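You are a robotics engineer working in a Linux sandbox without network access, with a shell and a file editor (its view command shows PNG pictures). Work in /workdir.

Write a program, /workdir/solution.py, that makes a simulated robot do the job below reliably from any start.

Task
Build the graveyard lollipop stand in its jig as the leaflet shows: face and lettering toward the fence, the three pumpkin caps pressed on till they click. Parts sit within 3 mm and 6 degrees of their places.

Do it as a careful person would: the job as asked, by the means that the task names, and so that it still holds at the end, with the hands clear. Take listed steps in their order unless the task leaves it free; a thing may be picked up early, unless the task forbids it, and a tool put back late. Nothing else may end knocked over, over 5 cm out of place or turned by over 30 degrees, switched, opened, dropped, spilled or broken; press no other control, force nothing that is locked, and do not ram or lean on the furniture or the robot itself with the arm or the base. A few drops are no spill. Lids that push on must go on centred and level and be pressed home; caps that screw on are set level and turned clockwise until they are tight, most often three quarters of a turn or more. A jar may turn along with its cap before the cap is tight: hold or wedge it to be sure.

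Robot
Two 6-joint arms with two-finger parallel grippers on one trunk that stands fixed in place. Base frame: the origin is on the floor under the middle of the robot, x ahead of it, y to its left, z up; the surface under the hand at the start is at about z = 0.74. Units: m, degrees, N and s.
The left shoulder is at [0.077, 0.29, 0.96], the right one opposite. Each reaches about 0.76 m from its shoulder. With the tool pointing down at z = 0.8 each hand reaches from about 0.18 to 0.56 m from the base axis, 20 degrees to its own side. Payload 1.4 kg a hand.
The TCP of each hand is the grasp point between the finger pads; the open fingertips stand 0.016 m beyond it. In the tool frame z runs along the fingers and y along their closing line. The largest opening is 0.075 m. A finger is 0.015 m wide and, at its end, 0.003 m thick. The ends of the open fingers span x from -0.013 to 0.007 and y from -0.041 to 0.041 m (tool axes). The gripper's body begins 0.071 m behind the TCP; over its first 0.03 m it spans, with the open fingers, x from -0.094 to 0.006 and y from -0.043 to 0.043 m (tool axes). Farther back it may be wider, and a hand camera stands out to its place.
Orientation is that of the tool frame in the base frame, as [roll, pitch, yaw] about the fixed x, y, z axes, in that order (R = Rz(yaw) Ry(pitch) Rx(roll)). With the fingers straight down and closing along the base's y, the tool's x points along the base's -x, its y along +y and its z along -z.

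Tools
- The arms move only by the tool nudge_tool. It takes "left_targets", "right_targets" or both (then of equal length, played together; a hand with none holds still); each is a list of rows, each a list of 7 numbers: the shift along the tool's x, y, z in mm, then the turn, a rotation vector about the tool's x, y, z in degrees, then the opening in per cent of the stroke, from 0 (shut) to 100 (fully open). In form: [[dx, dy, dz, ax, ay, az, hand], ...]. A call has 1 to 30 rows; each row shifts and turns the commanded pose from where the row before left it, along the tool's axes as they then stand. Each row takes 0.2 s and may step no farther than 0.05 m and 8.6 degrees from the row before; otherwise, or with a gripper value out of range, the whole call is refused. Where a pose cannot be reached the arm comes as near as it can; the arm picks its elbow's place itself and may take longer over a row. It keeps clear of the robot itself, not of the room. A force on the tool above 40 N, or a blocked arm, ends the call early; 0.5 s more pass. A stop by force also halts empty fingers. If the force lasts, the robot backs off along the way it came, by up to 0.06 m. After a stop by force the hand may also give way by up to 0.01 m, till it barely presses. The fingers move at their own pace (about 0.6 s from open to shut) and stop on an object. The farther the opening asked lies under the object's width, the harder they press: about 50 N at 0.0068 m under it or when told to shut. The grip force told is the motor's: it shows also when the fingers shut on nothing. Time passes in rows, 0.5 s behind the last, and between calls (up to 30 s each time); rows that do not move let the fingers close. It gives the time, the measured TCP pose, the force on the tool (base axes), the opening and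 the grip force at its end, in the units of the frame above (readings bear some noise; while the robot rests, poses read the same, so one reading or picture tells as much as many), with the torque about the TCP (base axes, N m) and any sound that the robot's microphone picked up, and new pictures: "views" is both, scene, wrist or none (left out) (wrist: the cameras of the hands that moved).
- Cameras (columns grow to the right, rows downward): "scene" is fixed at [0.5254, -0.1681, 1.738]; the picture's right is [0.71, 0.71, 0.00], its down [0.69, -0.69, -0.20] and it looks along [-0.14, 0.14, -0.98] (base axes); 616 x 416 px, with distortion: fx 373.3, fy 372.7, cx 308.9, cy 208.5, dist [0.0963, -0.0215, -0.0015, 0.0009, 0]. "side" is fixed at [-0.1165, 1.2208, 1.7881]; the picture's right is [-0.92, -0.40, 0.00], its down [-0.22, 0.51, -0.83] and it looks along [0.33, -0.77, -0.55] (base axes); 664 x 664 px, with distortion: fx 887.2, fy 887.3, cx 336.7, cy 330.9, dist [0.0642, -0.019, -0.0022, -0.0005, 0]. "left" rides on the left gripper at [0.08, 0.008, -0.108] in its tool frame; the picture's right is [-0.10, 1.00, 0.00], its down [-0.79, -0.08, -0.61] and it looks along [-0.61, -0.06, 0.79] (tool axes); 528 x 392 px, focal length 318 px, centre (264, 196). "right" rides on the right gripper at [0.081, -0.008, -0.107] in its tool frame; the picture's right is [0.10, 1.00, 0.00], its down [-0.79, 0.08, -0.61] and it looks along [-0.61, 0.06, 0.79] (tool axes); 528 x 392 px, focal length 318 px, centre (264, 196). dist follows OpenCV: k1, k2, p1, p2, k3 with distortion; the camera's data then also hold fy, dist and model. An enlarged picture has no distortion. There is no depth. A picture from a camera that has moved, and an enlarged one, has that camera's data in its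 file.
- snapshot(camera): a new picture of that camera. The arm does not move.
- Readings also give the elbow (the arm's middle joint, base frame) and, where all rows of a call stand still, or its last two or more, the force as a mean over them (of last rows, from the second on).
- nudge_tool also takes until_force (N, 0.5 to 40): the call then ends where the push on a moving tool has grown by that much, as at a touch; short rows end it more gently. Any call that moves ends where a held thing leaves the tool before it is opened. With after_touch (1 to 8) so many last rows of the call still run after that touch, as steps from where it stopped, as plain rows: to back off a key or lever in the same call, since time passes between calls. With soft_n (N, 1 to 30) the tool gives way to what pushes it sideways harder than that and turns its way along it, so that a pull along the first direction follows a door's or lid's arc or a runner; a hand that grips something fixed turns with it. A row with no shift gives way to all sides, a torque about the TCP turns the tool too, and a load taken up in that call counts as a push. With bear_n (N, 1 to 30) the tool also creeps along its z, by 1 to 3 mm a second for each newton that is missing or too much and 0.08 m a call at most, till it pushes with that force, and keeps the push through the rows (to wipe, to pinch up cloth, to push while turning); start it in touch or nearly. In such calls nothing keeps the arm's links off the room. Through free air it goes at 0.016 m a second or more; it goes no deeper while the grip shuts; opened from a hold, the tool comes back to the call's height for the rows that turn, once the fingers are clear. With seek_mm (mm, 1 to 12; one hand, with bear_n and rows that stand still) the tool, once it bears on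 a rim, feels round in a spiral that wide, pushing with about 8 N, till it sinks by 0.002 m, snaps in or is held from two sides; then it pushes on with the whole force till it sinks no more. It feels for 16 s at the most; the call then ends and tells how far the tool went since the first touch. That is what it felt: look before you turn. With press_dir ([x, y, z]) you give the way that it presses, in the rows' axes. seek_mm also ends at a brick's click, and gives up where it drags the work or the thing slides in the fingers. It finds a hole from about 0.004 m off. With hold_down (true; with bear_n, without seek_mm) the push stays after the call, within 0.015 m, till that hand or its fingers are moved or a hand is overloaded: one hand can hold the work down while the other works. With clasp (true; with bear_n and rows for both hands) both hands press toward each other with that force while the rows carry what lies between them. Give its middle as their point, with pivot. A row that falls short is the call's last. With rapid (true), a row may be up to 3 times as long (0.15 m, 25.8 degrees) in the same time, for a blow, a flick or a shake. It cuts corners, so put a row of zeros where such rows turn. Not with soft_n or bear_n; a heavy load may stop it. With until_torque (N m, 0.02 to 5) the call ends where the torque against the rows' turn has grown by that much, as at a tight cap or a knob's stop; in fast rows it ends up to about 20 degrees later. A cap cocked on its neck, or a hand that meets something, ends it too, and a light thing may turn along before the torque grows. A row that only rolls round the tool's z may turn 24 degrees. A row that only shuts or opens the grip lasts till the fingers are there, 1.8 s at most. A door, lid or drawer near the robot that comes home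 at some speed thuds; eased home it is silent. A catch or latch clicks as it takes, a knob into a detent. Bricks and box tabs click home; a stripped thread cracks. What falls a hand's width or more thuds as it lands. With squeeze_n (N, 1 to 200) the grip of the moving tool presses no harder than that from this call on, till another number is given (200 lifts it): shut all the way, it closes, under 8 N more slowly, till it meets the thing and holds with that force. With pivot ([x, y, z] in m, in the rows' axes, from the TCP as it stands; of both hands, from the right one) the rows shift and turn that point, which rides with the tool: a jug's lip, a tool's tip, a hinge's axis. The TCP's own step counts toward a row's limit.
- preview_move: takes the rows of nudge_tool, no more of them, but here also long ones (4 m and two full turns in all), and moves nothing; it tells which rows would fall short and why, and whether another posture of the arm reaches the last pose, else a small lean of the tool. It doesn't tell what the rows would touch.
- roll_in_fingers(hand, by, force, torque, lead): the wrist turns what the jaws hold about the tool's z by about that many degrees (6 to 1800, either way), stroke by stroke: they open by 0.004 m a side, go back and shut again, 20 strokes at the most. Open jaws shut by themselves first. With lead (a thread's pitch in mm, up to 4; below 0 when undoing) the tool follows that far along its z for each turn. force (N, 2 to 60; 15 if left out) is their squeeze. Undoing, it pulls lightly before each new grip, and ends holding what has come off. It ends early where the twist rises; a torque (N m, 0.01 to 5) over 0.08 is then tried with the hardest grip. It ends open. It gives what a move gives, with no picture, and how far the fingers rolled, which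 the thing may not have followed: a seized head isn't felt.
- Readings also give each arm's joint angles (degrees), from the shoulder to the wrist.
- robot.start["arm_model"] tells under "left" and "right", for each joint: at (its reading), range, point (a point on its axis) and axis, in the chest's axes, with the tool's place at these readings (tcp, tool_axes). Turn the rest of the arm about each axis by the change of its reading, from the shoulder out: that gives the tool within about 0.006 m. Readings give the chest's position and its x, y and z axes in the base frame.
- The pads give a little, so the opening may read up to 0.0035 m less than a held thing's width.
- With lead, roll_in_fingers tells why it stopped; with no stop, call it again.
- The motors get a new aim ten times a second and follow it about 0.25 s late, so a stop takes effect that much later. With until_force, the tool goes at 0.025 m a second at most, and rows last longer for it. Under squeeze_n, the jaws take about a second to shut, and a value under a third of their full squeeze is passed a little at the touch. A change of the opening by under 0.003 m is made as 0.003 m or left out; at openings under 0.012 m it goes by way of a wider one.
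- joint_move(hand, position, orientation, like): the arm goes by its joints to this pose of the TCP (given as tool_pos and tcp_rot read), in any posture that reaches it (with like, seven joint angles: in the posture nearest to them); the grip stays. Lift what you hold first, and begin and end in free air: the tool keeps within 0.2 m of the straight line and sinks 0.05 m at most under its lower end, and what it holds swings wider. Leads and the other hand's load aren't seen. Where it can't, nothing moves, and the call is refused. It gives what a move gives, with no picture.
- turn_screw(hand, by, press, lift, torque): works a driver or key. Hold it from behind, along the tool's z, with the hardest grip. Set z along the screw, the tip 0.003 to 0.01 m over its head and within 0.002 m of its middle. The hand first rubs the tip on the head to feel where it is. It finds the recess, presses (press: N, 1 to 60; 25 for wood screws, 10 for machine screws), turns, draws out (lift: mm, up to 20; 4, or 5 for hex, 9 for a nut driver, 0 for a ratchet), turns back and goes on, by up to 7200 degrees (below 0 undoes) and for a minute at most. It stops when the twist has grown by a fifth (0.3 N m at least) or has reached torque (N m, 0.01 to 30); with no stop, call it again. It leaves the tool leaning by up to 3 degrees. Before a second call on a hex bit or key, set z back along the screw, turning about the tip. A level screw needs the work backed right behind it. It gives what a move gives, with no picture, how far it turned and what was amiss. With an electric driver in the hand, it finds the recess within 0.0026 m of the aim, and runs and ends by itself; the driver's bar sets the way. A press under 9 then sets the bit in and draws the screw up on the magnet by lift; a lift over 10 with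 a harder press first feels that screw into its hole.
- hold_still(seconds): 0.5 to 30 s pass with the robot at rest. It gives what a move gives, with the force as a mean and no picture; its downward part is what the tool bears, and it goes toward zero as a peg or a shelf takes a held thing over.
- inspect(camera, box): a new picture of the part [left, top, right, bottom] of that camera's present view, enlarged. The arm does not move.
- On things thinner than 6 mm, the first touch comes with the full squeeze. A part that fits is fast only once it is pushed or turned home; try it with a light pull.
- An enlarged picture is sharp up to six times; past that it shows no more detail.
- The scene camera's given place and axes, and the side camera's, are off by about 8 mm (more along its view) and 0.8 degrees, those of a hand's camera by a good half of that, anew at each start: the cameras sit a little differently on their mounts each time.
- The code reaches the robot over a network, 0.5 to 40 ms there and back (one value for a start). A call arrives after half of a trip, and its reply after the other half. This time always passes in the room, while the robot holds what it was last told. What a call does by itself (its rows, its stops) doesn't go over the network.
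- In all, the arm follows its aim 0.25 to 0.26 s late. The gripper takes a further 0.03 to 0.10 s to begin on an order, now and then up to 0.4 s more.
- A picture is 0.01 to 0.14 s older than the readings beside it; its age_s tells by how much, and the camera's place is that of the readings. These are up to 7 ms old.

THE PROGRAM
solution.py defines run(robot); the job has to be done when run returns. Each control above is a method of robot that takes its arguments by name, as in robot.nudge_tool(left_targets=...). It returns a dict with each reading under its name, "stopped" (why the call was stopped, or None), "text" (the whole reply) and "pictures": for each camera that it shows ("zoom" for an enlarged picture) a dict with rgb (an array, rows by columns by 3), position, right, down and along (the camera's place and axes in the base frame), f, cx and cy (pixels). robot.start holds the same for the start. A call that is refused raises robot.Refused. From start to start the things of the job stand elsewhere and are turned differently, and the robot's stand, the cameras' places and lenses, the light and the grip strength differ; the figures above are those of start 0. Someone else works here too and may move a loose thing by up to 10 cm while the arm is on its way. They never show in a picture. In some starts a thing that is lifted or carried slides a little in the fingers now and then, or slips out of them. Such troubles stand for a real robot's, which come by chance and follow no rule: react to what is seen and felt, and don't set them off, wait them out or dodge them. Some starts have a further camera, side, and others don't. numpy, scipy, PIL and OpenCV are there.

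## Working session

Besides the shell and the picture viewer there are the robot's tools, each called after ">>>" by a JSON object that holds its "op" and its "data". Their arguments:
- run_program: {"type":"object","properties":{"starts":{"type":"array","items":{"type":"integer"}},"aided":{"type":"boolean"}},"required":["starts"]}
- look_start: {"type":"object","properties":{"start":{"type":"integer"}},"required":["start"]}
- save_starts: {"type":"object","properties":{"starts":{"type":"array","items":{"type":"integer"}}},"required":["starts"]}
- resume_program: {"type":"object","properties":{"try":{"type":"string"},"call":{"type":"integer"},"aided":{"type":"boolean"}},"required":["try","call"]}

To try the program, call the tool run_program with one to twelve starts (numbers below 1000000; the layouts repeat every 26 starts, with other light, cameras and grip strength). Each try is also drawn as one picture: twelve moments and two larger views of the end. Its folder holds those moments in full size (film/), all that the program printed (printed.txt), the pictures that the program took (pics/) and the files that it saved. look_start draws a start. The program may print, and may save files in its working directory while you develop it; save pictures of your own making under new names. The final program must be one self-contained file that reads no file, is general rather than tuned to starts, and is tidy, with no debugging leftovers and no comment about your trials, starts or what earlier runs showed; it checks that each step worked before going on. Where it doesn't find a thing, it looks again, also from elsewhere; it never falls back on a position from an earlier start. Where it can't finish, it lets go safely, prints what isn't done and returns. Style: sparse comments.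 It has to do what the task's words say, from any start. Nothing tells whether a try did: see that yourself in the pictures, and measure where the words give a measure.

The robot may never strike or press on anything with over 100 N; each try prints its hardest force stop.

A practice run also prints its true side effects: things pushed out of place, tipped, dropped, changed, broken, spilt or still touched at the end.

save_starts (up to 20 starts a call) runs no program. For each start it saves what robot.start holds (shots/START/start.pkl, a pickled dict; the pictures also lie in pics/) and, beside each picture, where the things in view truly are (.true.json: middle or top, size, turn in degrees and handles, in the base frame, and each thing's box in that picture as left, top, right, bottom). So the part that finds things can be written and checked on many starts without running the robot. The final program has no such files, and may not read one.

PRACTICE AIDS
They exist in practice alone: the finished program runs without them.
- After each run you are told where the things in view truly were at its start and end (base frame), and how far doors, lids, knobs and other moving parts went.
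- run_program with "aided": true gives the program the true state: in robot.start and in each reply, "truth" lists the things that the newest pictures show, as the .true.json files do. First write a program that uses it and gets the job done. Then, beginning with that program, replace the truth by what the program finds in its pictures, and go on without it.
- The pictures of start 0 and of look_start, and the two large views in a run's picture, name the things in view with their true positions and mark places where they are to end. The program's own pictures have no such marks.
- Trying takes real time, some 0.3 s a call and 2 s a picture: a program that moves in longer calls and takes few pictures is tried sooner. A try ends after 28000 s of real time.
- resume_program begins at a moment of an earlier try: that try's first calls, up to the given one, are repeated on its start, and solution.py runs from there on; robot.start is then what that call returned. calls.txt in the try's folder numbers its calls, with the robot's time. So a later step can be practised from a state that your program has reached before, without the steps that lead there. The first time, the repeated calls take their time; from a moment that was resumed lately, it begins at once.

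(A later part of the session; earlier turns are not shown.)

```bash
cd /workdir && cat src/90_run.py; cat runs/053_start528/printed.txt; cat runs/053_start533/printed.txt
```

```text
# --------------------------------------------------------------------- job

class Job(Hands):
    """Works through the leaflet, checking each step and taking it up again where it fails."""

    def __init__(self, rig, survey, steps):
        super().__init__(rig, survey)
        self.steps = steps
        self.spurned = []

    def holder(self):
        return next((arm for arm in self.rig.arms if arm.held), None)

    def unused(self):
        return [part for part in self.survey.parts if not any(step.done and step.part is part for step in self.steps)]

    def near_place(self, step):
        return bool(step.part) and not step.part.lost and self.offset(step)[0] < 0.008

    def stand_back(self):
        for arm in self.rig.arms:
            if not arm.held:
                self.rig.park(arm)
        return True

    def refresh(self):
        """Clears the view and checks where the loose parts are."""
        self.stand_back()
        fitted = [step.part for step in self.steps if self.near_place(step)]
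        self.survey.update(self.survey.view(), [part for part in self.unused() if part not in fitted])

    def seek(self, part):
        """Goes over the bench with the hand cameras for a part that the scene camera does not show."""
        rig, spots = self.rig, self.survey.spots((-0.29, 0.2), (-0.33, 0.5), 0.15)
        low = zone(rig.base.pose, (-330, 250), (-420, 540), (-30, 70))
        rig.things.append(low)
        for spot in sorted(spots, key=lambda spot: spot[0] if part.pose is None else norm(spot - part.pose[:3, 3])):
            arm = self.nearer_arm(spot)
            with contextlib.suppress(*MISHAPS):
                self.watch(arm, spot + box_points((-0.06, -0.06, 0), (0.06, 0.06, 0.02)), (0.26, 0.34), elevation=65)
                self.survey.find(part, rig.look(arm))
            if not part.lost:
                break
        rig.things.remove(low)
        if part.lost:
            self.survey.phantoms.clear()
            self.presume_in_place(part, np.inf)
            raise Trouble(f'the {part.kind} is nowhere to be seen')

    def presume_in_place(self, part, within):
        """Has the next look for a part that was lost near its place begin there."""
        for step in self.steps:
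            if step.part is part and part.handled and self.offset(step)[0] < step.rise + within:
                part.put(self.nearest_goal(step))

    def recover(self):
        """Frees the hands after a mishap; a part that is still held stays in its hand."""
        rig = self.rig
        rig.wait()
        for arm in rig.arms:
            with contextlib.suppress(Trouble):
                if arm.held:
                    self.check_hold(arm)
            with contextlib.suppress(Trouble):
                if arm.held and arm.held.kind == 'cap' and rig.clicked:
                    next(step for step in self.steps if step.part is arm.held).clicked = True
                    self.let_go(arm, arm.span + RELEASE_PLAY)
                elif not arm.held and not arm.opening:
                    self.let_go(arm, arm.width + RELEASE_PLAY)
                elif arm.stopped:
                    rig.line(arm, shift(z=0.025) @ arm.pose if arm.held else arm.pose @ shift(z=-0.03))
            arm.stopped = False
        rig.clicked = False
        for part in self.survey.parts:
            if part.slipped:
                part.slipped = False
                self.presume_in_place(part, 0.01)

    def attempt(self, tries, task, *arguments):
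        """Repeats a task until it reports success; tells whether it did."""
        self.spurned = []
        for _ in range(tries):
            try:
                if task(*arguments):
                    return True
            except MISHAPS as trouble:
                print(trouble)
                if not isinstance(trouble, Trouble): print('Traceback', _tb.format_exc()[-500:])  # dev
                self.recover()
        return False

    # Bringing parts within easy reach

    def rough_grip(self, part):
        """Any grip that gets the part off the bench, with less room round the fingers if need be."""
        for fit in FITS:
            cost, grip = easiest_grip(self.rig, part, self.rig.loose(part), self.spurned, fit)
            skew = (cost > 2.4 or self.spurned) and fit is FITS[0] and stretched_grip(self.rig, part)
            print('      rough', fit, round(cost, 1))  # dev
            if skew or np.isfinite(cost):
                return skew or grip
        raise Trouble(f'no way to take the {part.kind}')

    def shut_in(self, part):
        """Whether the parts that come before this one would leave no good way to take it."""
        base = self.rig.base.pose
        if part.lost or apply(inv(base) @ part.pose, part.shape.middle)[0] < 0:
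            return False
        last = max(k for k, step in enumerate(self.steps) if step.kind == part.kind)
        built = [Thing(step.kind, base @ step.at) for step in self.steps[:last] if not step.done]
        return easiest_grip(self.rig, part, self.rig.loose(part) + built)[0] > 2.8

    def bring_forward(self, step):
        """Moves a part of the step's kind, if one would be shut in, to the front of the bench."""
        arm = self.holder()
        if not arm:
            self.refresh()
            parts = [part for part in self.unused() if part.kind == step.kind]
            for part in parts:
                if part.lost and part.handled:
                    self.seek(part)
            part = next(filter(self.shut_in, parts), None)
            if not part:
                return True
            views = self.examine(part)
            grip = self.rough_grip(part)
            self.spurned.append(grip)
            self.pick(part, grip, views)
            self.spurned, arm = [], grip.arm
        planner = Planner(self.rig, arm.held, step)
        self.present(arm, planner)
        self.set_down(arm, planner)
        return False

    # Building

    def offset(self, step):
        """How far the part's middle is from its place, and by how many degrees it is turned."""
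        part, place, turns = step.part, self.rig.base.pose @ step.at, PINCHES[step.kind][1]
        turned = (angle(part.pose[:3, 2], UP) if turns is ROUND
                  else norm(twist(inv(place @ rz(turns)) @ part.pose)[:, 3:], axis=1).min() / DEG)
        return norm(apply(part.pose, part.shape.middle) - apply(place, part.shape.middle)), turned

    def nearest_goal(self, step):
        goals = step.goal(self.rig.base.pose) @ rz(PINCHES[step.kind][1])
        return goals[norm(twist(inv(goals) @ step.part.pose)[:, 3:], axis=1).argmin()]

    def sits(self, step):
        distance, turned = self.offset(step)
        self.trace('result', distance, step.part.pose, self.rig.base.pose @ step.at, self.rig.arms[0])  # dev
        if step.kind == 'cap':
            return distance < ((2.7 if step.reseats < 2 else 4.6) if step.clicked else 1.8 * (step.reseats > 2)) * MM
        if step.reseats > 3:
            return distance < 4.6 * MM and turned < 5.8
        if step.kind in STICK_HOLES:
            # A lollipop may rest against a face of its square hole; toward a corner it leans too far.
            lean = np.abs((inv(self.rig.base.pose) @ step.part.pose)[:2, 2]) / DEG
            return distance < 4.6 * MM and turned < 5.8 and lean.min() < 0.95
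        return distance < 2.7 * MM and turned < 5.8

    def check(self, step):
        part = step.part
        return self.fit(part, self.seated(part), self.stereo(step, surround(part, 0.006))) and self.sits(step)

    def choose(self, step):
        """Gives the step the handiest part of its kind."""
        parts = [part for part in self.unused() if part.kind == step.kind]
        found = [part for part in parts if not part.lost]
        if len(found) > 1:
            found.sort(key=lambda part: Planner(self.rig, part, step).pick()[0])
        step.part = (found or parts)[0]

    def may_relay(self, step):
        return step.kind not in RACK_PLACES and step.relays < 2

    def fetch(self, step, views):
        """Takes the step's part from the bench."""
        part, step.clicked = step.part, False
        planner = Planner(self.rig, part, step)
        cost, grip = planner.pick(spurned=self.spurned)
        rough = not grip or cost > 6.5 and self.may_relay(step)
        grip = self.rough_grip(part) if rough else grip
        self.spurned.append(grip)
        self.pick(part, grip, views)
        self.spurned = []
        if rough:
            self.present(grip.arm, planner)

    def reseat(self, step, views):
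        """Grips a part that is nearly in its place and presses it down; if that did not help before, draws it out."""
        rig, part = self.rig, step.part
        if PINCHES[step.kind][1] is ROUND:
            part.put(part.pose @ rz(-heading(inv(rig.base.pose) @ part.pose)))
        goal = self.nearest_goal(step)
        draw = step.reseats % 2 == 1 and not step.clicked and norm((part.pose - goal)[:3, 3]) > 3.5 * MM
        step.reseats += 1
        lift = step.rise + 2 * HOVER if draw else 0.0
        planner = Planner(rig, part, step)
        costs, grips = zip(*(planner.pick(lift, self.spurned, goal, fit) for fit in FITS[:3]))
        grip = grips[np.argmin(np.add(costs, (0, 1.3, 3)))]
        if not grip:
            raise Trouble(f'no way to get at the {part.kind}')
        self.spurned.append(grip)
        self.pick(part, grip, views, lift)
        if not draw:
            self.attend(grip.arm, step, goal)
            self.lower(grip.arm, step, goal, 1.5 * MM)
            self.release(grip.arm, step)

    def release(self, arm, step):
        if step.kind in STICK_HOLES:
            self.plumb(arm, step)
        self.let_go(arm, arm.span + RELEASE_PLAY, step.kind not in STICK_HOLES)
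        self.rig.clicked = False

    def place(self, arm, step):
        """Puts the held part in, passing it between the hands as far as needed; or sets it down for a new grip."""
        for _ in range(8):
            planner = Planner(self.rig, step.part, step)
            cost, turn = planner.direct(arm)
            way = planner.onward(arm.hold(), cost)
            if (way[0] if way else cost) > (5.2 if self.may_relay(step) else 50):
                break
            if way:
                arm = self.hand_over(*way[1:])
            elif self.insert(arm, step, turn):
                self.release(arm, step)
                return True
        step.relays += 1
        self.set_down(arm, planner)
        return False

    def build(self, step):
        """One go at a step; tells whether its part now sits in place."""
        if not self.holder():
            self.refresh()
            if not step.part:
                self.choose(step)
            if step.part.lost:
                self.seek(step.part)
            views = self.examine(step.part, self.near_place(step))
            if self.sits(step):
                return True
            distance, turned = self.offset(step)
            if distance < step.rise + HOVER and turned < 15:
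                self.reseat(step, views)
                if not self.holder():
                    return self.check(step)
            else:
                self.fetch(step, views)
        if self.holder().held is not step.part:
            raise Trouble('a hand is not free')
        return self.place(self.holder(), step) and self.check(step)

    def review(self):
        """Looks over the finished parts that carry no others and notes which of them no longer sit in place."""
        done = [step for step in self.steps if step.done]
        rig, steps = self.rig, [step for step in done if not any(step in later.on for later in done)]
        X = np.vstack([skin_of(step.part)[::3] for step in steps])
        views, rays = {}, []
        for arm in rig.arms:
            self.watch(arm, X, (0.27, 0.34), rays, [step.part for step in steps], 50)
            rays.append((arm.pose @ arm.lens)[:3, 3] - X.mean(0))
        for arm in rig.arms:
            views[arm] = self.base_views(arm, X)[0]
        for step in steps:
            part = step.part
            close = [rig.enlarge(arm.hand, view, surround(part, 0.008)) or view for arm, view in views.items()]
            step.doubted = not (self.fit(part, self.seated(part), close) and self.sits(step))
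        return True

    def confirm(self, step):
        self.examine(step.part, True)
        return self.sits(step)

    def mend(self, rounds):
        """Looks the finished parts over and sets right those that have shifted, for so many rounds at most."""
        for _ in range(rounds):
            for step in self.steps:
                if step.kind in STICK_HOLES:
                    step.reseats = 0
            if any(step.done for step in self.steps) and not self.holder():
                self.attempt(3, self.review)
            doubted = [step for step in self.steps if step.doubted]
            for step in doubted:
                step.reseats, step.doubted = min(step.reseats, 2), False
                step.done = self.attempt(1, self.confirm, step)
            shifted = [step for step in doubted if not step.done]
            for step in shifted:
                step.done = self.attempt(8, self.build, step)
                self.empty_hands()
            if not shifted:
                break

    def work(self):
        for step in {step.kind: step for step in self.steps if step.kind in STRETCHES}.values():
            if any(self.shut_in(part) for part in self.unused() if part.kind == step.kind):
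                self.attempt(10, self.bring_forward, step)
                self.empty_hands()
        for step in [step for step in self.steps if not step.done]:
            self.begin(step)  # dev
            for again in range(3):
                if again or step.kind in ('ghost', 'rail'):
                    self.empty_hands()
                    self.mend(1)
                step.done = all(under.done for under in step.on) and self.attempt(7, self.build, step)
                if step.done:
                    break
            else:
                if 'WHICH' in globals(): print('Not d: step', step.kind); self.empty_hands(); continue  # dev
                return
        self.mend(4)

    def empty_hands(self):
        """Puts down whatever is still held."""
        for _ in range(3):
            if self.holder():
                self.recover()
            arm = self.holder()
            if arm:
                step = next(step for step in self.steps if step.kind == arm.held.kind)
                with contextlib.suppress(*MISHAPS):
                    self.set_down(arm, Planner(self.rig, arm.held, step))


def prepare(robot, steps):
    """Finds the base, calibrates the arms against it and surveys the bench."""
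    rig = Rig(robot)
    unseen = [zone(np.eye(4), (170, 1000), (-700, 700), (700, 890))]
    rig.things += unseen
    for posture in (PARKED, RAISED, PARKED):
        for arm in rig.arms:
            rig.move(arm, posture)
        picture = straightened(robot.snapshot(camera='scene')['pictures']['scene'])
        found = find_base(picture)
        if found:
            break
    else:
        raise Trouble('the base is not to be seen')
    base, balance = found
    rig.things.remove(unseen[0])
    rig.first_base, rig.base = base, Thing('base', base)
    unseen = [zone(base, (130, 500), (-400, 700), (0, 400)), zone(base, (-500, 500), (-500, -400), (0, 900)),
              zone(base, (-330, 500), (-500, 700), (-30, 45)), zone(base, (-250, 150), (-500, -140), (-30, 130))]
    rig.things += [rig.base, *unseen]
    for arm in rig.arms:
        calibrate(rig, arm)
        rig.park(arm)
    rig.things = [thing for thing in rig.things if thing not in unseen] + surroundings(rig.base.pose)
    camera = rig.base.pose @ inv(base) @ camera_pose(picture)
    job = Job(rig, Survey(rig, [Thing(step.kind) for step in steps], camera, balance), steps)
    job.refresh()
    return job


def run(robot):
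    steps = leaflet_steps()
    try:
        job = prepare(robot, steps)
        try:
            job.work()
        finally:
            job.empty_hands()
            job.attempt(3, job.stand_back)
    except MISHAPS as trouble:
        print(trouble)
    left = [step.kind for step in steps if not step.done]
    print('Not done: ' + ', '.join(left) if left else 'The stand is built.')
out of reach
out of reach
no proper hold of the purple
no way to take the purple
no proper hold of the purple
no proper hold of the purple
out of reach
no proper hold of the purple
no proper hold of the purple
out of reach
no way to take the purple
no way to take the purple
no way to take the purple
no way to take the purple
no way to take the purple
no way to take the purple
no way to take the purple
no way to take the purple
no way to take the purple
no way to take the purple
no way to take the purple
no way to take the purple
no way to take the purple
no way to take the purple
no way to take the purple
no way to take the purple
no way to take the purple
no way to take the purple
no way to take the purple
no way to take the purple
no way to take the purple
Not done: purple, red, ghost, round, pointed, cross, post, post, post, rail, cap, cap, cap
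no proper hold of the purple
no proper hold of the purple
out of reach
no way to take the purple
no proper hold of the purple
no way to take the purple
no way to take the purple
no way to take the purple
no way to take the purple
no way to take the purple
no way to take the purple
no way to take the purple
no way to take the purple
no way to take the purple
no way to take the purple
no way to take the purple
no way to take the purple
no way to take the purple
no way to take the purple
no way to take the purple
no way to take the purple
no way to take the purple
no way to take the purple
no way to take the purple
no way to take the purple
no way to take the purple
no way to take the purple
no way to take the purple
no way to take the purple
no way to take the purple
no way to take the purple
Not done: purple, red, ghost, round, pointed, cross, post, post, post, rail, cap, cap, cap
```

```bash
cd /workdir && ls runs/053_start528 runs/053_start528/film; ls runs/053_start528/pics | wc -l; wc -l runs/053_start528/calls.txt; head -150 runs/053_start528/calls.txt | cut -c1-150; cat src/50_rig.py
```

```text
runs/053_start528:
calls.txt
film
film.png
pics
printed.txt
solution.py

runs/053_start528/film:
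00_0s.png
01_120s.png
02_331s.png
03_766s.png
04_1053s.png
05_1395s.png
06_1998s.png
07_2195s.png
08_2432s.png
09_2631s.png
10_2848s.png
11_3025s.png
1216
1851 runs/053_start528/calls.txt
1 0.2 s preview_move
2 5.3 s nudge_tool
3 5.4 s preview_move
4 10.5 s nudge_tool
5 10.5 s snapshot
6 11.2 s preview_move
7 17.1 s nudge_tool
8 18.1 s hold_still
9 18.1 s snapshot
10 18.9 s preview_move
11 25.4 s nudge_tool
12 25.5 s preview_move
13 27.4 s nudge_tool
14 28.4 s hold_still
15 28.4 s snapshot
16 29.2 s preview_move
17 34.5 s nudge_tool
18 35.5 s hold_still
19 35.5 s snapshot
20 36.4 s preview_move
21 43.0 s nudge_tool
22 43.0 s preview_move
23 45.2 s nudge_tool
24 46.2 s hold_still
25 46.2 s snapshot
26 47.1 s preview_move
27 53.6 s nudge_tool
28 54.4 s nudge_tool
29 55.4 s hold_still
30 55.4 s snapshot
31 56.4 s preview_move
32 62.9 s nudge_tool
33 63.9 s hold_still
34 63.9 s snapshot
35 64.8 s preview_move
36 68.7 s nudge_tool
37 69.7 s hold_still
38 69.7 s snapshot
39 70.7 s preview_move
40 77.2 s nudge_tool
41 77.2 s preview_move
42 78.7 s nudge_tool
43 79.7 s hold_still
44 79.8 s snapshot
45 80.4 s preview_move
46 84.5 s nudge_tool
47 85.5 s hold_still
48 85.5 s snapshot
49 86.2 s preview_move
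50 92.8 s nudge_tool
51 92.8 s preview_move
52 95.5 s nudge_tool
53 96.5 s hold_still
54 96.5 s snapshot
55 97.1 s preview_move
56 102.5 s nudge_tool
57 103.5 s hold_still
58 103.5 s snapshot
59 104.2 s preview_move
60 110.8 s nudge_tool
61 110.8 s preview_move
62 111.7 s nudge_tool
63 112.7 s hold_still
64 112.8 s snapshot
65 113.2 s preview_move
66 119.8 s nudge_tool
67 119.8 s preview_move
68 121.9 s nudge_tool
69 122.2 s preview_move
70 128.5 s nudge_tool
71 129.5 s hold_still
72 129.5 s snapshot
73 130.4 s preview_move
74 136.9 s nudge_tool
75 136.9 s preview_move
76 138.8 s nudge_tool
77 139.8 s hold_still
78 139.8 s snapshot
79 141.0 s preview_move
80 146.9 s nudge_tool
81 147.9 s hold_still
82 147.9 s snapshot
83 149.4 s preview_move
84 155.1 s nudge_tool
85 156.1 s hold_still
86 156.2 s snapshot
87 157.2 s preview_move
88 163.8 s nudge_tool
89 163.8 s preview_move
90 165.5 s nudge_tool
91 166.5 s hold_still
92 166.5 s snapshot
93 167.7 s preview_move
94 171.2 s nudge_tool
95 172.2 s hold_still
96 172.2 s snapshot
97 173.4 s preview_move
98 179.9 s nudge_tool
99 180.0 s preview_move
100 181.7 s nudge_tool
101 182.7 s hold_still
102 182.7 s snapshot
103 183.9 s preview_move
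104 189.3 s nudge_tool
105 190.3 s hold_still
106 190.3 s snapshot
107 191.1 s preview_move
108 194.8 s nudge_tool
109 195.8 s hold_still
110 195.8 s snapshot
111 196.7 s preview_move
112 203.2 s nudge_tool
113 203.2 s preview_move
114 204.9 s nudge_tool
115 205.9 s hold_still
116 205.9 s snapshot
117 206.8 s preview_move
118 210.9 s nudge_tool
119 211.9 s hold_still
120 211.9 s snapshot
121 212.8 s preview_move
122 216.1 s nudge_tool
123 217.1 s hold_still
124 217.2 s snapshot
125 217.7 s preview_move
126 224.2 s nudge_tool
127 224.2 s preview_move
128 226.2 s nudge_tool
129 226.2 s snapshot
130 226.2 s inspect
131 226.3 s inspect
132 226.3 s inspect
133 226.3 s inspect
134 226.4 s inspect
135 226.4 s inspect
136 226.4 s inspect
137 255.2 s snapshot
138 255.3 s inspect
139 255.3 s inspect
140 255.4 s inspect
141 255.4 s inspect
142 255.4 s inspect
143 255.5 s inspect
144 255.5 s inspect
145 259.7 s preview_move
146 266.2 s nudge_tool
147 266.2 s preview_move
148 267.7 s nudge_tool
149 268.7 s hold_still
150 268.8 s snapshot
# ------------------------------------------------------------------- robot

# Unknowns of an arm: joint zeros, sag under load, shift and turn of its camera and of its mount, shift of its tool.
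ARM_SPREAD = np.r_[0.5, 0.5, 0.5, 2.6, 1.6, 2.8, 0, 0.025, 0.06, 0.14, 0, 0, [4.5 * MM] * 3, [0.35 * DEG] * 3,
                   [2 * MM] * 3, 0.25 * DEG, 0.3 * DEG, 0, [3.5 * MM] * 3]
SAG = np.array([0, 0.025, 0.04, 0.16, 0, 0])
DOWNWARD = np.array([0.0, 30, 90, 60, 90, 0])
BASE_SPREAD = np.array([0.02, 0.02, 1.5])
PLAY = 0.07
LEVER = np.array([0.5, 0.5, 0.4, 0.25, 0.2, 0.1]) * DEG
FRICTION = np.array([0.2, 0.5, -0.7, 0.7, 0.5, 0.5])
STIFFNESS = np.array([80.0, 80, 80, 10, 10, 10]) * DEG
PARKED = np.array([0.0, -48, 124, 73, 90, 0])
RAISED = np.array([0.0, -30, 75, 25, 90, 0])


def zero_errors(read, errors):
    return errors[..., :6] + (SAG + errors[..., 6:12]) * gravity(read)


def tool_shift(hand, errors):
    """The shift with which the readings make up for the joint zeros while the tool points down."""
    return errors[..., 24:] + 1.1 * (forward(hand, DOWNWARD) - forward(hand, DOWNWARD + errors[..., :6]))[..., :3, 3]


def true_joints(hand, read, errors):
    return displaced(hand, read + zero_errors(read, errors), tool_shift(hand, errors))


def true_stand(hand, errors):
    at = frame(None, mount(hand))
    return at @ rx(-0.4 * SIDE[hand]) @ ry(-0.35) @ motion(errors[..., 18:24]) @ inv(at)


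def camera_pose(picture):
    axes = np.array([picture['right'], picture['down'], picture['along']]).T
    return frame(Rotation.from_matrix(axes).as_matrix(), picture['position'])


def rows_through(start, aims):
    """Steps of permitted length through the poses, and for each step the pose that it heads for."""
    steps = twist(inv(np.concatenate([start[None], aims[:-1]])) @ aims)
    counts = np.maximum(norm(steps[:, :3], axis=1) / 0.048, norm(steps[:, 3:], axis=1) / DEG / 8.4).astype(int) + 1
    ways = [motion(np.linspace(0, 1, count + 1)[:, None] * step) for step, count in zip(steps, counts)]
    return np.vstack([twist(inv(way[:-1]) @ way[1:]) for way in ways]), np.repeat(np.arange(len(aims)), counts)


class Arm:
    def __init__(self, hand):
        self.hand = hand
        self.errors = np.zeros(len(ARM_SPREAD))
        self.stand = true_stand(hand, self.errors)
        self.balance = np.ones(3)
        self.opening = WIDE
        self.held = self.grip = self.span = self.aim = self.sent = None
        self.stopped = False

    def note(self, reply):
        def value(name):
            return np.array(reply[f'{self.hand}_{name}'], float)

        self.reading = frame(Rotation.from_euler('xyz', value('tcp_rot'), degrees=True).as_matrix(), value('tool_pos'))
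        self.read = inverse(self.hand, self.reading)
        if not self.read[2] > STRAIGHT + 4:
            self.read = np.delete(value('joint angles'), 2)
        self.width = float(value('grip_width'))
        self.force = value('ft_force')  # dev
        if self.held:
            self.held.pose = self.pose @ self.grip

    def allow_for_lag(self):
        """Has further moves count from where the arm has come to rest, unless something is holding it off."""
        self.aim = self.reading if norm((self.reading - self.sent)[:3, 3]) < 0.016 else self.sent

    def forward(self, q):
        return forward(self.hand, q, self.stand)

    def inverse(self, pose):
        return inverse(self.hand, inv(self.stand) @ pose)

    def reachable(self, poses):
        """The poses before the first that is out of reach."""
        return poses[np.isfinite(self.inverse(poses)).all(1).cumprod() > 0]

    @property
    def q(self):
        return true_joints(self.hand, self.read, self.errors)

    @property
    def pose(self):
        return self.forward(self.q)

    @property
    def stretched(self):
        return self.q[2] < 55

    @property
    def commanded(self):
        q = true_joints(self.hand, inverse(self.hand, self.aim), self.errors)
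        return q if np.isfinite(q).all() else self.q

    @property
    def lens(self):
        return LENS[self.hand] @ motion(self.errors[12:18])

    def about_read(self, q):
        q = displaced(self.hand, q, tool_shift(self.hand, self.errors), -1)
        return q - zero_errors(q - zero_errors(q, self.errors), self.errors)

    def as_read(self, q):
        read = self.about_read(q)
        return 2 * read - self.about_read(true_joints(self.hand, read, self.errors))

    def leeway(self, q):
        """Room to each joint's limits, in degrees; other limits of the posture are scaled to count alike."""
        read = self.about_read(q)
        room = np.minimum(read - Q_LOW, Q_HIGH - read)
        room[..., 0] = np.minimum(room[..., 0], (np.minimum(wrist_radius(read), wrist_radius(q)) - 0.05) / 0.004)
        elbow = np.array((read[..., 2] - STRAIGHT - 7) / 2.5)
        folded = (read[..., 2] > 118) & (room.min(-1) > -9)
        elbow[folded] = gap_to_own_arm(self.hand, read[folded]) / (0.8 * MM)
        room[..., 2] = np.minimum(room[..., 2], elbow)
        return np.nan_to_num(room, nan=-9)

    def strain(self, q):
        """Cost of postures: it grows toward the limits and is infinite past them."""
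        room = self.leeway(q)
        return np.where(room.min(-1) > 0, np.exp(-np.abs(room) / 4).sum(-1), np.inf)

    def lean(self, q, point):
        """How far the joints have to be sent beyond the posture q for each newton of downward push at the point."""
        wrench = -np.r_[UP, np.cross(point - self.forward(q)[:3, 3], UP)]
        return wrench @ jacobian(self.hand, q) / STIFFNESS

    def spheres(self, q=None, opening=None):
        """Centres and radii of the spheres round the arm and what it holds."""
        q = self.q if q is None else q
        X, radii = arm_at(self, q, self.width if opening is None else opening), RADII
        if self.held:
            skin = SKINS[self.held.kind]
            X = np.concatenate([X, apply(self.forward(q) @ self.grip, skin)], -2)
            radii = np.r_[radii, np.full(len(skin), MM)]
        return X, radii

    def hold(self):
        return Grip(self, inv(self.grip), self.span)

    def blockers(self):
        half = shift(y=self.width / 2)
        return [(FINGER, self.pose @ half), (FINGER, self.pose @ np.diag([1, -1, 1, 1]) @ half), (PALM, self.pose)]


SKINS = {kind: shape.skin() for kind, shape in SHAPES.items()}


class Rig:
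    """Both arms, their calibration against the base, and the things round them."""

    def __init__(self, robot):
        self.robot = robot
        self.arms = [Arm(hand) for hand in SIDE]
        self.clicked = False
        self.note(robot.start)
        for arm in self.arms:
            arm.aim = arm.sent = arm.reading
        self.things = [fixture(np.eye(4), (-130, 160), (-445, 445), (790, 854)),
                       zone(np.eye(4), (-130, 164), (-449, 449), (786, 858)),
                       zone(np.eye(4), (-130, 10), (-50, 50), (850, 1800))]
        self.base = None
        self.sightings = []
        self.z = np.zeros(3 + 2 * len(ARM_SPREAD))
        self.root = np.eye(len(self.z))

    def note(self, reply):
        for arm in self.arms:
            arm.note(reply)
        self.clicked |= any(sound in str(reply.get('heard')) for sound in ('snap', 'click'))
        return reply

    def other(self, arm):
        return self.arms[arm is self.arms[0]]

    def loose(self, *but):
        """The things whose place is known and that no hand holds."""
        held = [arm.held for arm in self.arms]
        return [thing for thing in self.things if not thing.lost and thing not in (*but, *held)]

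    # Calibration

    def unknowns(self, z, arm):
        n = len(ARM_SPREAD)
        x, y, turn = np.moveaxis(z[..., :3] * BASE_SPREAD, -1, 0)
        first = 3 + n * self.arms.index(arm)
        return shift(x, y) @ self.first_base @ rz(turn), z[..., first:first + n] * ARM_SPREAD

    def camera_on_base(self, z, arm, read):
        base, errors = self.unknowns(z, arm)
        tool = forward(arm.hand, true_joints(arm.hand, read, errors), true_stand(arm.hand, errors))
        return inv(base) @ tool @ LENS[arm.hand] @ motion(errors[..., 12:18])

    def sensitivity(self, arm, read):
        """Change of the camera's pose, in its own axes, with the unknowns and with the joints' play."""
        back = inv(self.camera_on_base(self.z, arm, read))
        by_z = twist(back @ self.camera_on_base(self.z + 0.01 * np.eye(len(self.z)), arm, read)).T / 0.01
        play = PLAY + np.repeat([0, 10], 3) * norm(tool_shift(arm.hand, arm.errors))
        return by_z, twist(back @ self.camera_on_base(self.z, arm, read + np.diag(play))).T

    def eye(self, arm):
        by_z, by_play = self.sensitivity(arm, arm.read)
        A = np.c_[1.5 * by_z @ self.root, 1.5 * by_play, np.diag([0.5 * MM] * 3 + [0.1 * DEG] * 3)]
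        pose = arm.pose @ arm.lens
        guess = Guess(pose, about=pose)
        guess.root = np.linalg.cholesky(A @ A.T)
        return Eye(guess, arm.balance, self.hands())

    def learn(self, arm, eye):
        """Refits the unknowns with one more sighting of the base."""
        A = np.c_[adjoint(inv(eye.pose)) @ eye.guess.gain(), self.sensitivity(arm, arm.read)[1]]
        whiten = np.linalg.inv(np.linalg.cholesky(A @ A.T + np.diag([0.2 * MM] * 3 + [0.03 * DEG] * 3) ** 2))
        self.sightings.append((arm, arm.read, inv(eye.pose) @ self.base.pose, whiten))
        self.adjust()

    def adjust(self):
        for _ in range(3):
            H, g = np.eye(len(self.z)), -self.z
            for seer, read, back, whiten in self.sightings:
                off = whiten @ twist(back @ self.camera_on_base(self.z, seer, read))
                J = whiten @ self.sensitivity(seer, read)[0]
                weight = 1 / np.sqrt(1 + (off @ off / 20) ** 2)
                H, g = H + weight * J.T @ J, g - weight * J.T @ off
            self.z = self.z + np.linalg.solve(H, g)
        self.root = np.linalg.cholesky(np.linalg.inv(H))
        for arm in self.arms:
            self.base.pose, arm.errors = self.unknowns(self.z, arm)
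            arm.stand = true_stand(arm.hand, arm.errors)

    # Pictures

    def hands(self):
        return [blocker for arm in self.arms for blocker in arm.blockers()]

    def blockers(self, *but):
        return [(thing.shape, thing.pose) for thing in self.things
                if thing not in but and thing.kind != 'zone' and not thing.lost]

    def wait(self, seconds=0.5):
        self.note(self.robot.hold_still(seconds=seconds))

    def look(self, arm):
        self.wait()
        return View(self.robot.snapshot(camera=arm.hand)['pictures'][arm.hand], self.eye(arm))

    def enlarge(self, camera, view, X):
        """An enlarged picture of the part of a view that shows the points X, or None."""
        uv = view.project(X)
        if not view.shows(uv, 0).any():
            return None
        uv = np.clip(uv, 0, view.size)
        most = min(4.0, 4500 * norm(X.mean(0) - view.eye.pose[:3, 3]) / view.f)
        size = view.size * max(((uv.max(0) - uv.min(0) + 16) / view.size).max(), 1 / most)
        if size[0] > 0.8 * view.size[0]:
            return None
        corner = np.clip((uv.max(0) + uv.min(0) - size) / 2, 0, view.size - size)
        box = [int(v) for v in (*corner, *(corner + size))]
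        return View(self.robot.inspect(camera=camera, box=box)['pictures']['zoom'], view.eye)

    # Motion

    def clearance(self, arm, q, opening=None, things=None, apart=0.012):
        X, radii = arm.spheres(q, opening)
        return np.minimum(gap_to_room(X, radii, self.loose() if things is None else things),
                          gap_to_spheres(X, radii, *self.other(arm).spheres()) - apart)

    def send(self, arm, aims, spare=4, **options):
        """Plays commanded poses. A few that the arm cannot reach are left out; at more it stops before them."""
        while len(aims):
            lag = arm.sent @ inv(arm.aim)
            steps, heads = rows_through(arm.sent, drawn_in(arm.hand, lag @ aims))
            rows = np.c_[steps[:30, :3] / MM, steps[:30, 3:] / DEG, np.full(len(steps[:30]), 100 * arm.opening / WIDE)]
            targets = {arm.hand + '_targets': rows.tolist()}
            short = norm(steps) > 1e-6 and re.search(r'short: row (\d+)', self.call('preview_move', **targets)['text'])
            if short:
                beyond = heads[int(short[1]) - 1]
                print('      SHORT', short.string[:150])  # dev
                if not spare:
                    self.send(arm, aims[:beyond], 0, **options)
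                    raise Trouble(f'the {arm.hand} arm cannot go on')
                aims, spare = np.delete(aims, beyond, 0), spare - 1
                continue
            reply = self.note(self.call('nudge_tool', **targets, **options))
            if reply['stopped']:
                arm.aim, arm.sent, arm.stopped = arm.reading, arm.reading, True
                raise Trouble(f"the {arm.hand} arm was stopped: {reply['stopped']}")
            moved = functools.reduce(np.matmul, motion(steps[:30]))
            arm.aim, arm.sent = arm.aim @ moved, arm.sent @ moved
            aims = aims[np.unique(heads[30:])]

    def call(self, tool, **arguments):
        try:
            return getattr(self.robot, tool)(**arguments)
        except self.robot.Refused as refusal:
            raise Trouble(f'a move was refused: {refusal}') from None

    def follow(self, arm, path, tremble=0.0, fade=1.8):
        """Follows joint angles. A tremble, which dies away at the end, keeps the joints' friction from biasing them."""
        tail = np.r_[np.arange(fade, 0.1, -0.2), 0, 0]
        sway = np.r_[np.full(len(path), tremble), tail] * (-1) ** np.arange(len(path) + len(tail))
        path = np.vstack([path] + [path[-1]] * len(tail))
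        self.send(arm, forward(arm.hand, arm.as_read(path) + sway[:, None] * FRICTION))

    def straight(self, arm, pose, step):
        """Joint angles along the straight way from the commanded pose."""
        start = arm.forward(arm.commanded)
        way = twist(inv(start) @ pose)
        count = int(max(norm(way[:3]) / step, norm(way[3:]) / DEG / 4)) + 1
        path = arm.inverse(between(start, pose, count))
        if np.isnan(path).any():
            raise Trouble('out of reach')
        return path

    def line(self, arm, pose, step=0.008, tremble=1.0, fade=1.2):
        self.follow(arm, self.straight(arm, pose, step), tremble, fade)

    def miss(self, arm, pose):
        off = twist(inv(arm.pose) @ pose)
        return norm(off[:3]) + 0.05 * norm(off[3:])

    def settle(self, arm, pose, within=1.0 * MM, tries=3, fade=1.8):
        """Moves to a pose in free air, making up for where the arm comes to rest."""
        for _ in range(tries):
            if self.miss(arm, pose) < within:
                break
            self.line(arm, pose, fade=fade)
            if arm.stretched:
                self.wait()
            arm.allow_for_lag()

    def set_opening(self, arm, opening):
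        opening = float(np.clip(opening, 0, WIDE))
        if opening != arm.opening:
            arm.opening = opening
            self.send(arm, np.array([arm.aim] * 3))

    def shut(self, arm, forces):
        arm.opening = 0.0
        for force in forces:
            self.send(arm, np.array([arm.aim] * 3), squeeze_n=force)
            self.wait()

    def waypoints(self, arm, ends):
        """Postures that may serve on the way between two others."""
        tools = arm.forward(ends)
        aside = np.repeat(tools, 12, 0)
        aside[:, :3, 3] += RNG.uniform((-0.03, -0.06, 0.01), (0.08, 0.06, 0.1), (24, 3))
        offsets = [shift(z=h) @ tools for h in (0.03, 0.07, 0.13)] + [tools @ shift(z=-d) for d in (0.04, 0.09)]
        blend = RNG.uniform(0, 1, (36, 1))
        high = RNG.normal(blend * ends[0] + (1 - blend) * ends[1] - (0, 20, 0, 0, 0, 0), (15, 15, 18, 15, 15, 30))
        raised = [ends - (0, a, b, 0, 0, 0) for a, b in ((8, 0), (18, 0), (25, -15), (40, -25), (0, 15), (10, 25))]
        nodes = np.vstack([arm.inverse(np.concatenate([aside, *offsets])), *raised, high, PARKED, RAISED])
        return nodes[np.isfinite(arm.strain(nodes))]

    def way_out(self, arm, q, opening):
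        """Small steps that back the hand out of a cramped posture."""
        way, leeway = [q], min(arm.leeway(q).min(), 0)
        while len(way) < 16 and self.clearance(arm, way[-1][None], opening)[0] < 0.015:
            steps = way[-1] + unit(RNG.standard_normal((150, 6))) * 0.007 / LEVER
            steps = steps[arm.leeway(steps).min(1) >= leeway]
            if not len(steps):
                break
            tool = arm.forward(way[-1])
            moved = arm.forward(steps)[:, :3, 3] - tool[:3, 3]
            way.append(steps[np.argmax(self.clearance(arm, steps, opening) + 0.15 * moved @ (UP - tool[:3, 2]))])
        return np.array(way)

    def route(self, arm, goal):
        """Joint waypoints of a free way to the goal, or None."""
        opening = arm.width if arm.held else max(arm.width, arm.opening)
        way = self.connect(arm, np.array([arm.q, goal]), opening, 1.5 * MM)
        for slack in (1.5, 3, 5):
            if way is None:
                first, last = (self.way_out(arm, q, opening) for q in (arm.q, goal))
                way = self.connect(arm, np.array([first[-1], last[-1]]), opening, slack * MM)
                way = way if way is None else np.vstack([first[:-1], way, last[-2::-1]])
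        return way

    def connect(self, arm, ends, opening, slack):
        nodes = self.waypoints(arm, ends)
        nodes = np.vstack([ends, nodes[self.clearance(arm, nodes, opening) > 0.004]])
        at_ends, leeway = self.clearance(arm, ends, opening), min(arm.leeway(ends).min(), 0) - 1
        length = norm((nodes[:, None] - nodes) * LEVER, axis=2) + 0.03
        free = set()

        def blocked(i, j):
            q = np.linspace(nodes[i], nodes[j], int(length[i, j] / 0.008))
            need = (at_ends + 0.15 * norm((q[:, None] - ends) * LEVER, axis=2)).min(1)
            return (arm.leeway(q).min() < leeway
                    or (self.clearance(arm, q, opening) < np.minimum(need, 0.015) - slack).any())

        for _ in range(200):
            before = dijkstra(length, indices=0, return_predecessors=True)[1]
            if before[1] < 0:
                break
            way = [1]
            while way[0]:
                way.insert(0, before[way[0]])
            for i, j in zip(way, way[1:]):
                if (i, j) not in free and blocked(i, j):
                    length[i, j] = length[j, i] = np.inf
                    break
                free.add((i, j))
            else:
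                return nodes[way]
        return None

    def draw_out(self, arm):
        """Lifts the held part straight out of whatever it sits in."""
        tools = arm.reachable(shift(z=np.arange(0, 0.16, 0.005)) @ arm.pose)
        skins = apply(tools @ arm.grip, SKINS[arm.held.kind])
        gaps = np.minimum(gap_to_things(skins, np.zeros(skins.shape[1]), self.loose()), 4 * MM)
        if len(gaps) and gaps[0] < 1 * MM:
            self.line(arm, tools[gaps.argmax()], 0.004)

    def move(self, arm, goal):
        """Takes the arm to joint angles by a free way, parking the other arm if it is in the way."""
        if not np.isfinite(goal).all():
            raise Trouble('out of reach')
        if arm.held:
            self.draw_out(arm)
        other = self.other(arm)
        crowded = gap_to_spheres(*arm.spheres(goal[None]), *other.spheres())[0] < 0.012
        way = None if crowded else self.route(arm, goal)
        if way is None and norm((other.q - PARKED) * LEVER) > 0.02:
            self.travel(other, self.route(other, PARKED))
            way = self.route(arm, goal)
        self.travel(arm, way)

    def travel(self, arm, way):
        if way is None:
            raise Trouble('no free way for the arm')
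        path = []
        for a, b in zip(way, way[1:]):
            tools = arm.forward(np.linspace(a, b, 21))
            steps = twist(inv(tools[:-1]) @ tools[1:])
            count = int(20 * (norm(steps.reshape(-1, 2, 3), axis=2) / (0.03, 7 * DEG)).max()) + 2
            share = np.linspace(0, 1, count + 1)[1:, None]
            path += [a + (b - a) * share, b[None]]
        path = np.vstack([way[0], *path])
        self.follow(arm, path[1:])
        arm.allow_for_lag()
        if self.miss(arm, arm.forward(way[-1])) > 0.025:
            self.follow(arm, path[norm((path - arm.q) * LEVER, axis=1).argmin()::-1])
            arm.allow_for_lag()
            raise Trouble('the arm fell short')

    def park(self, arm):
        if norm((arm.q - PARKED) * LEVER) > 0.02:
            self.move(arm, PARKED)

    def vantages(self, arm, point, distances, count=600, tilts=(-15, 60), lift=0.25):
        """Random postures from which the hand's camera has the point in view, clear of the fingers."""
        toward = point - mount(arm.hand)
        yaw = np.arctan2(toward[1], toward[0]) / DEG + RNG.uniform(-90, 90, count)
        roll = RNG.uniform(-110, 110, count) * RNG.uniform(0, 1, count) ** 0.5
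        tools = tool_pose(yaw, RNG.uniform(*tilts, count), roll)
        spot = unit(np.array([0, -lift, 1])) * RNG.uniform(*distances, (count, 1))
        tools[:, :3, 3] = point - (tools @ arm.lens @ frame(None, spot))[:, :3, 3]
        q = arm.inverse(tools)
        return q[arm.strain(q) < 0.6]
```

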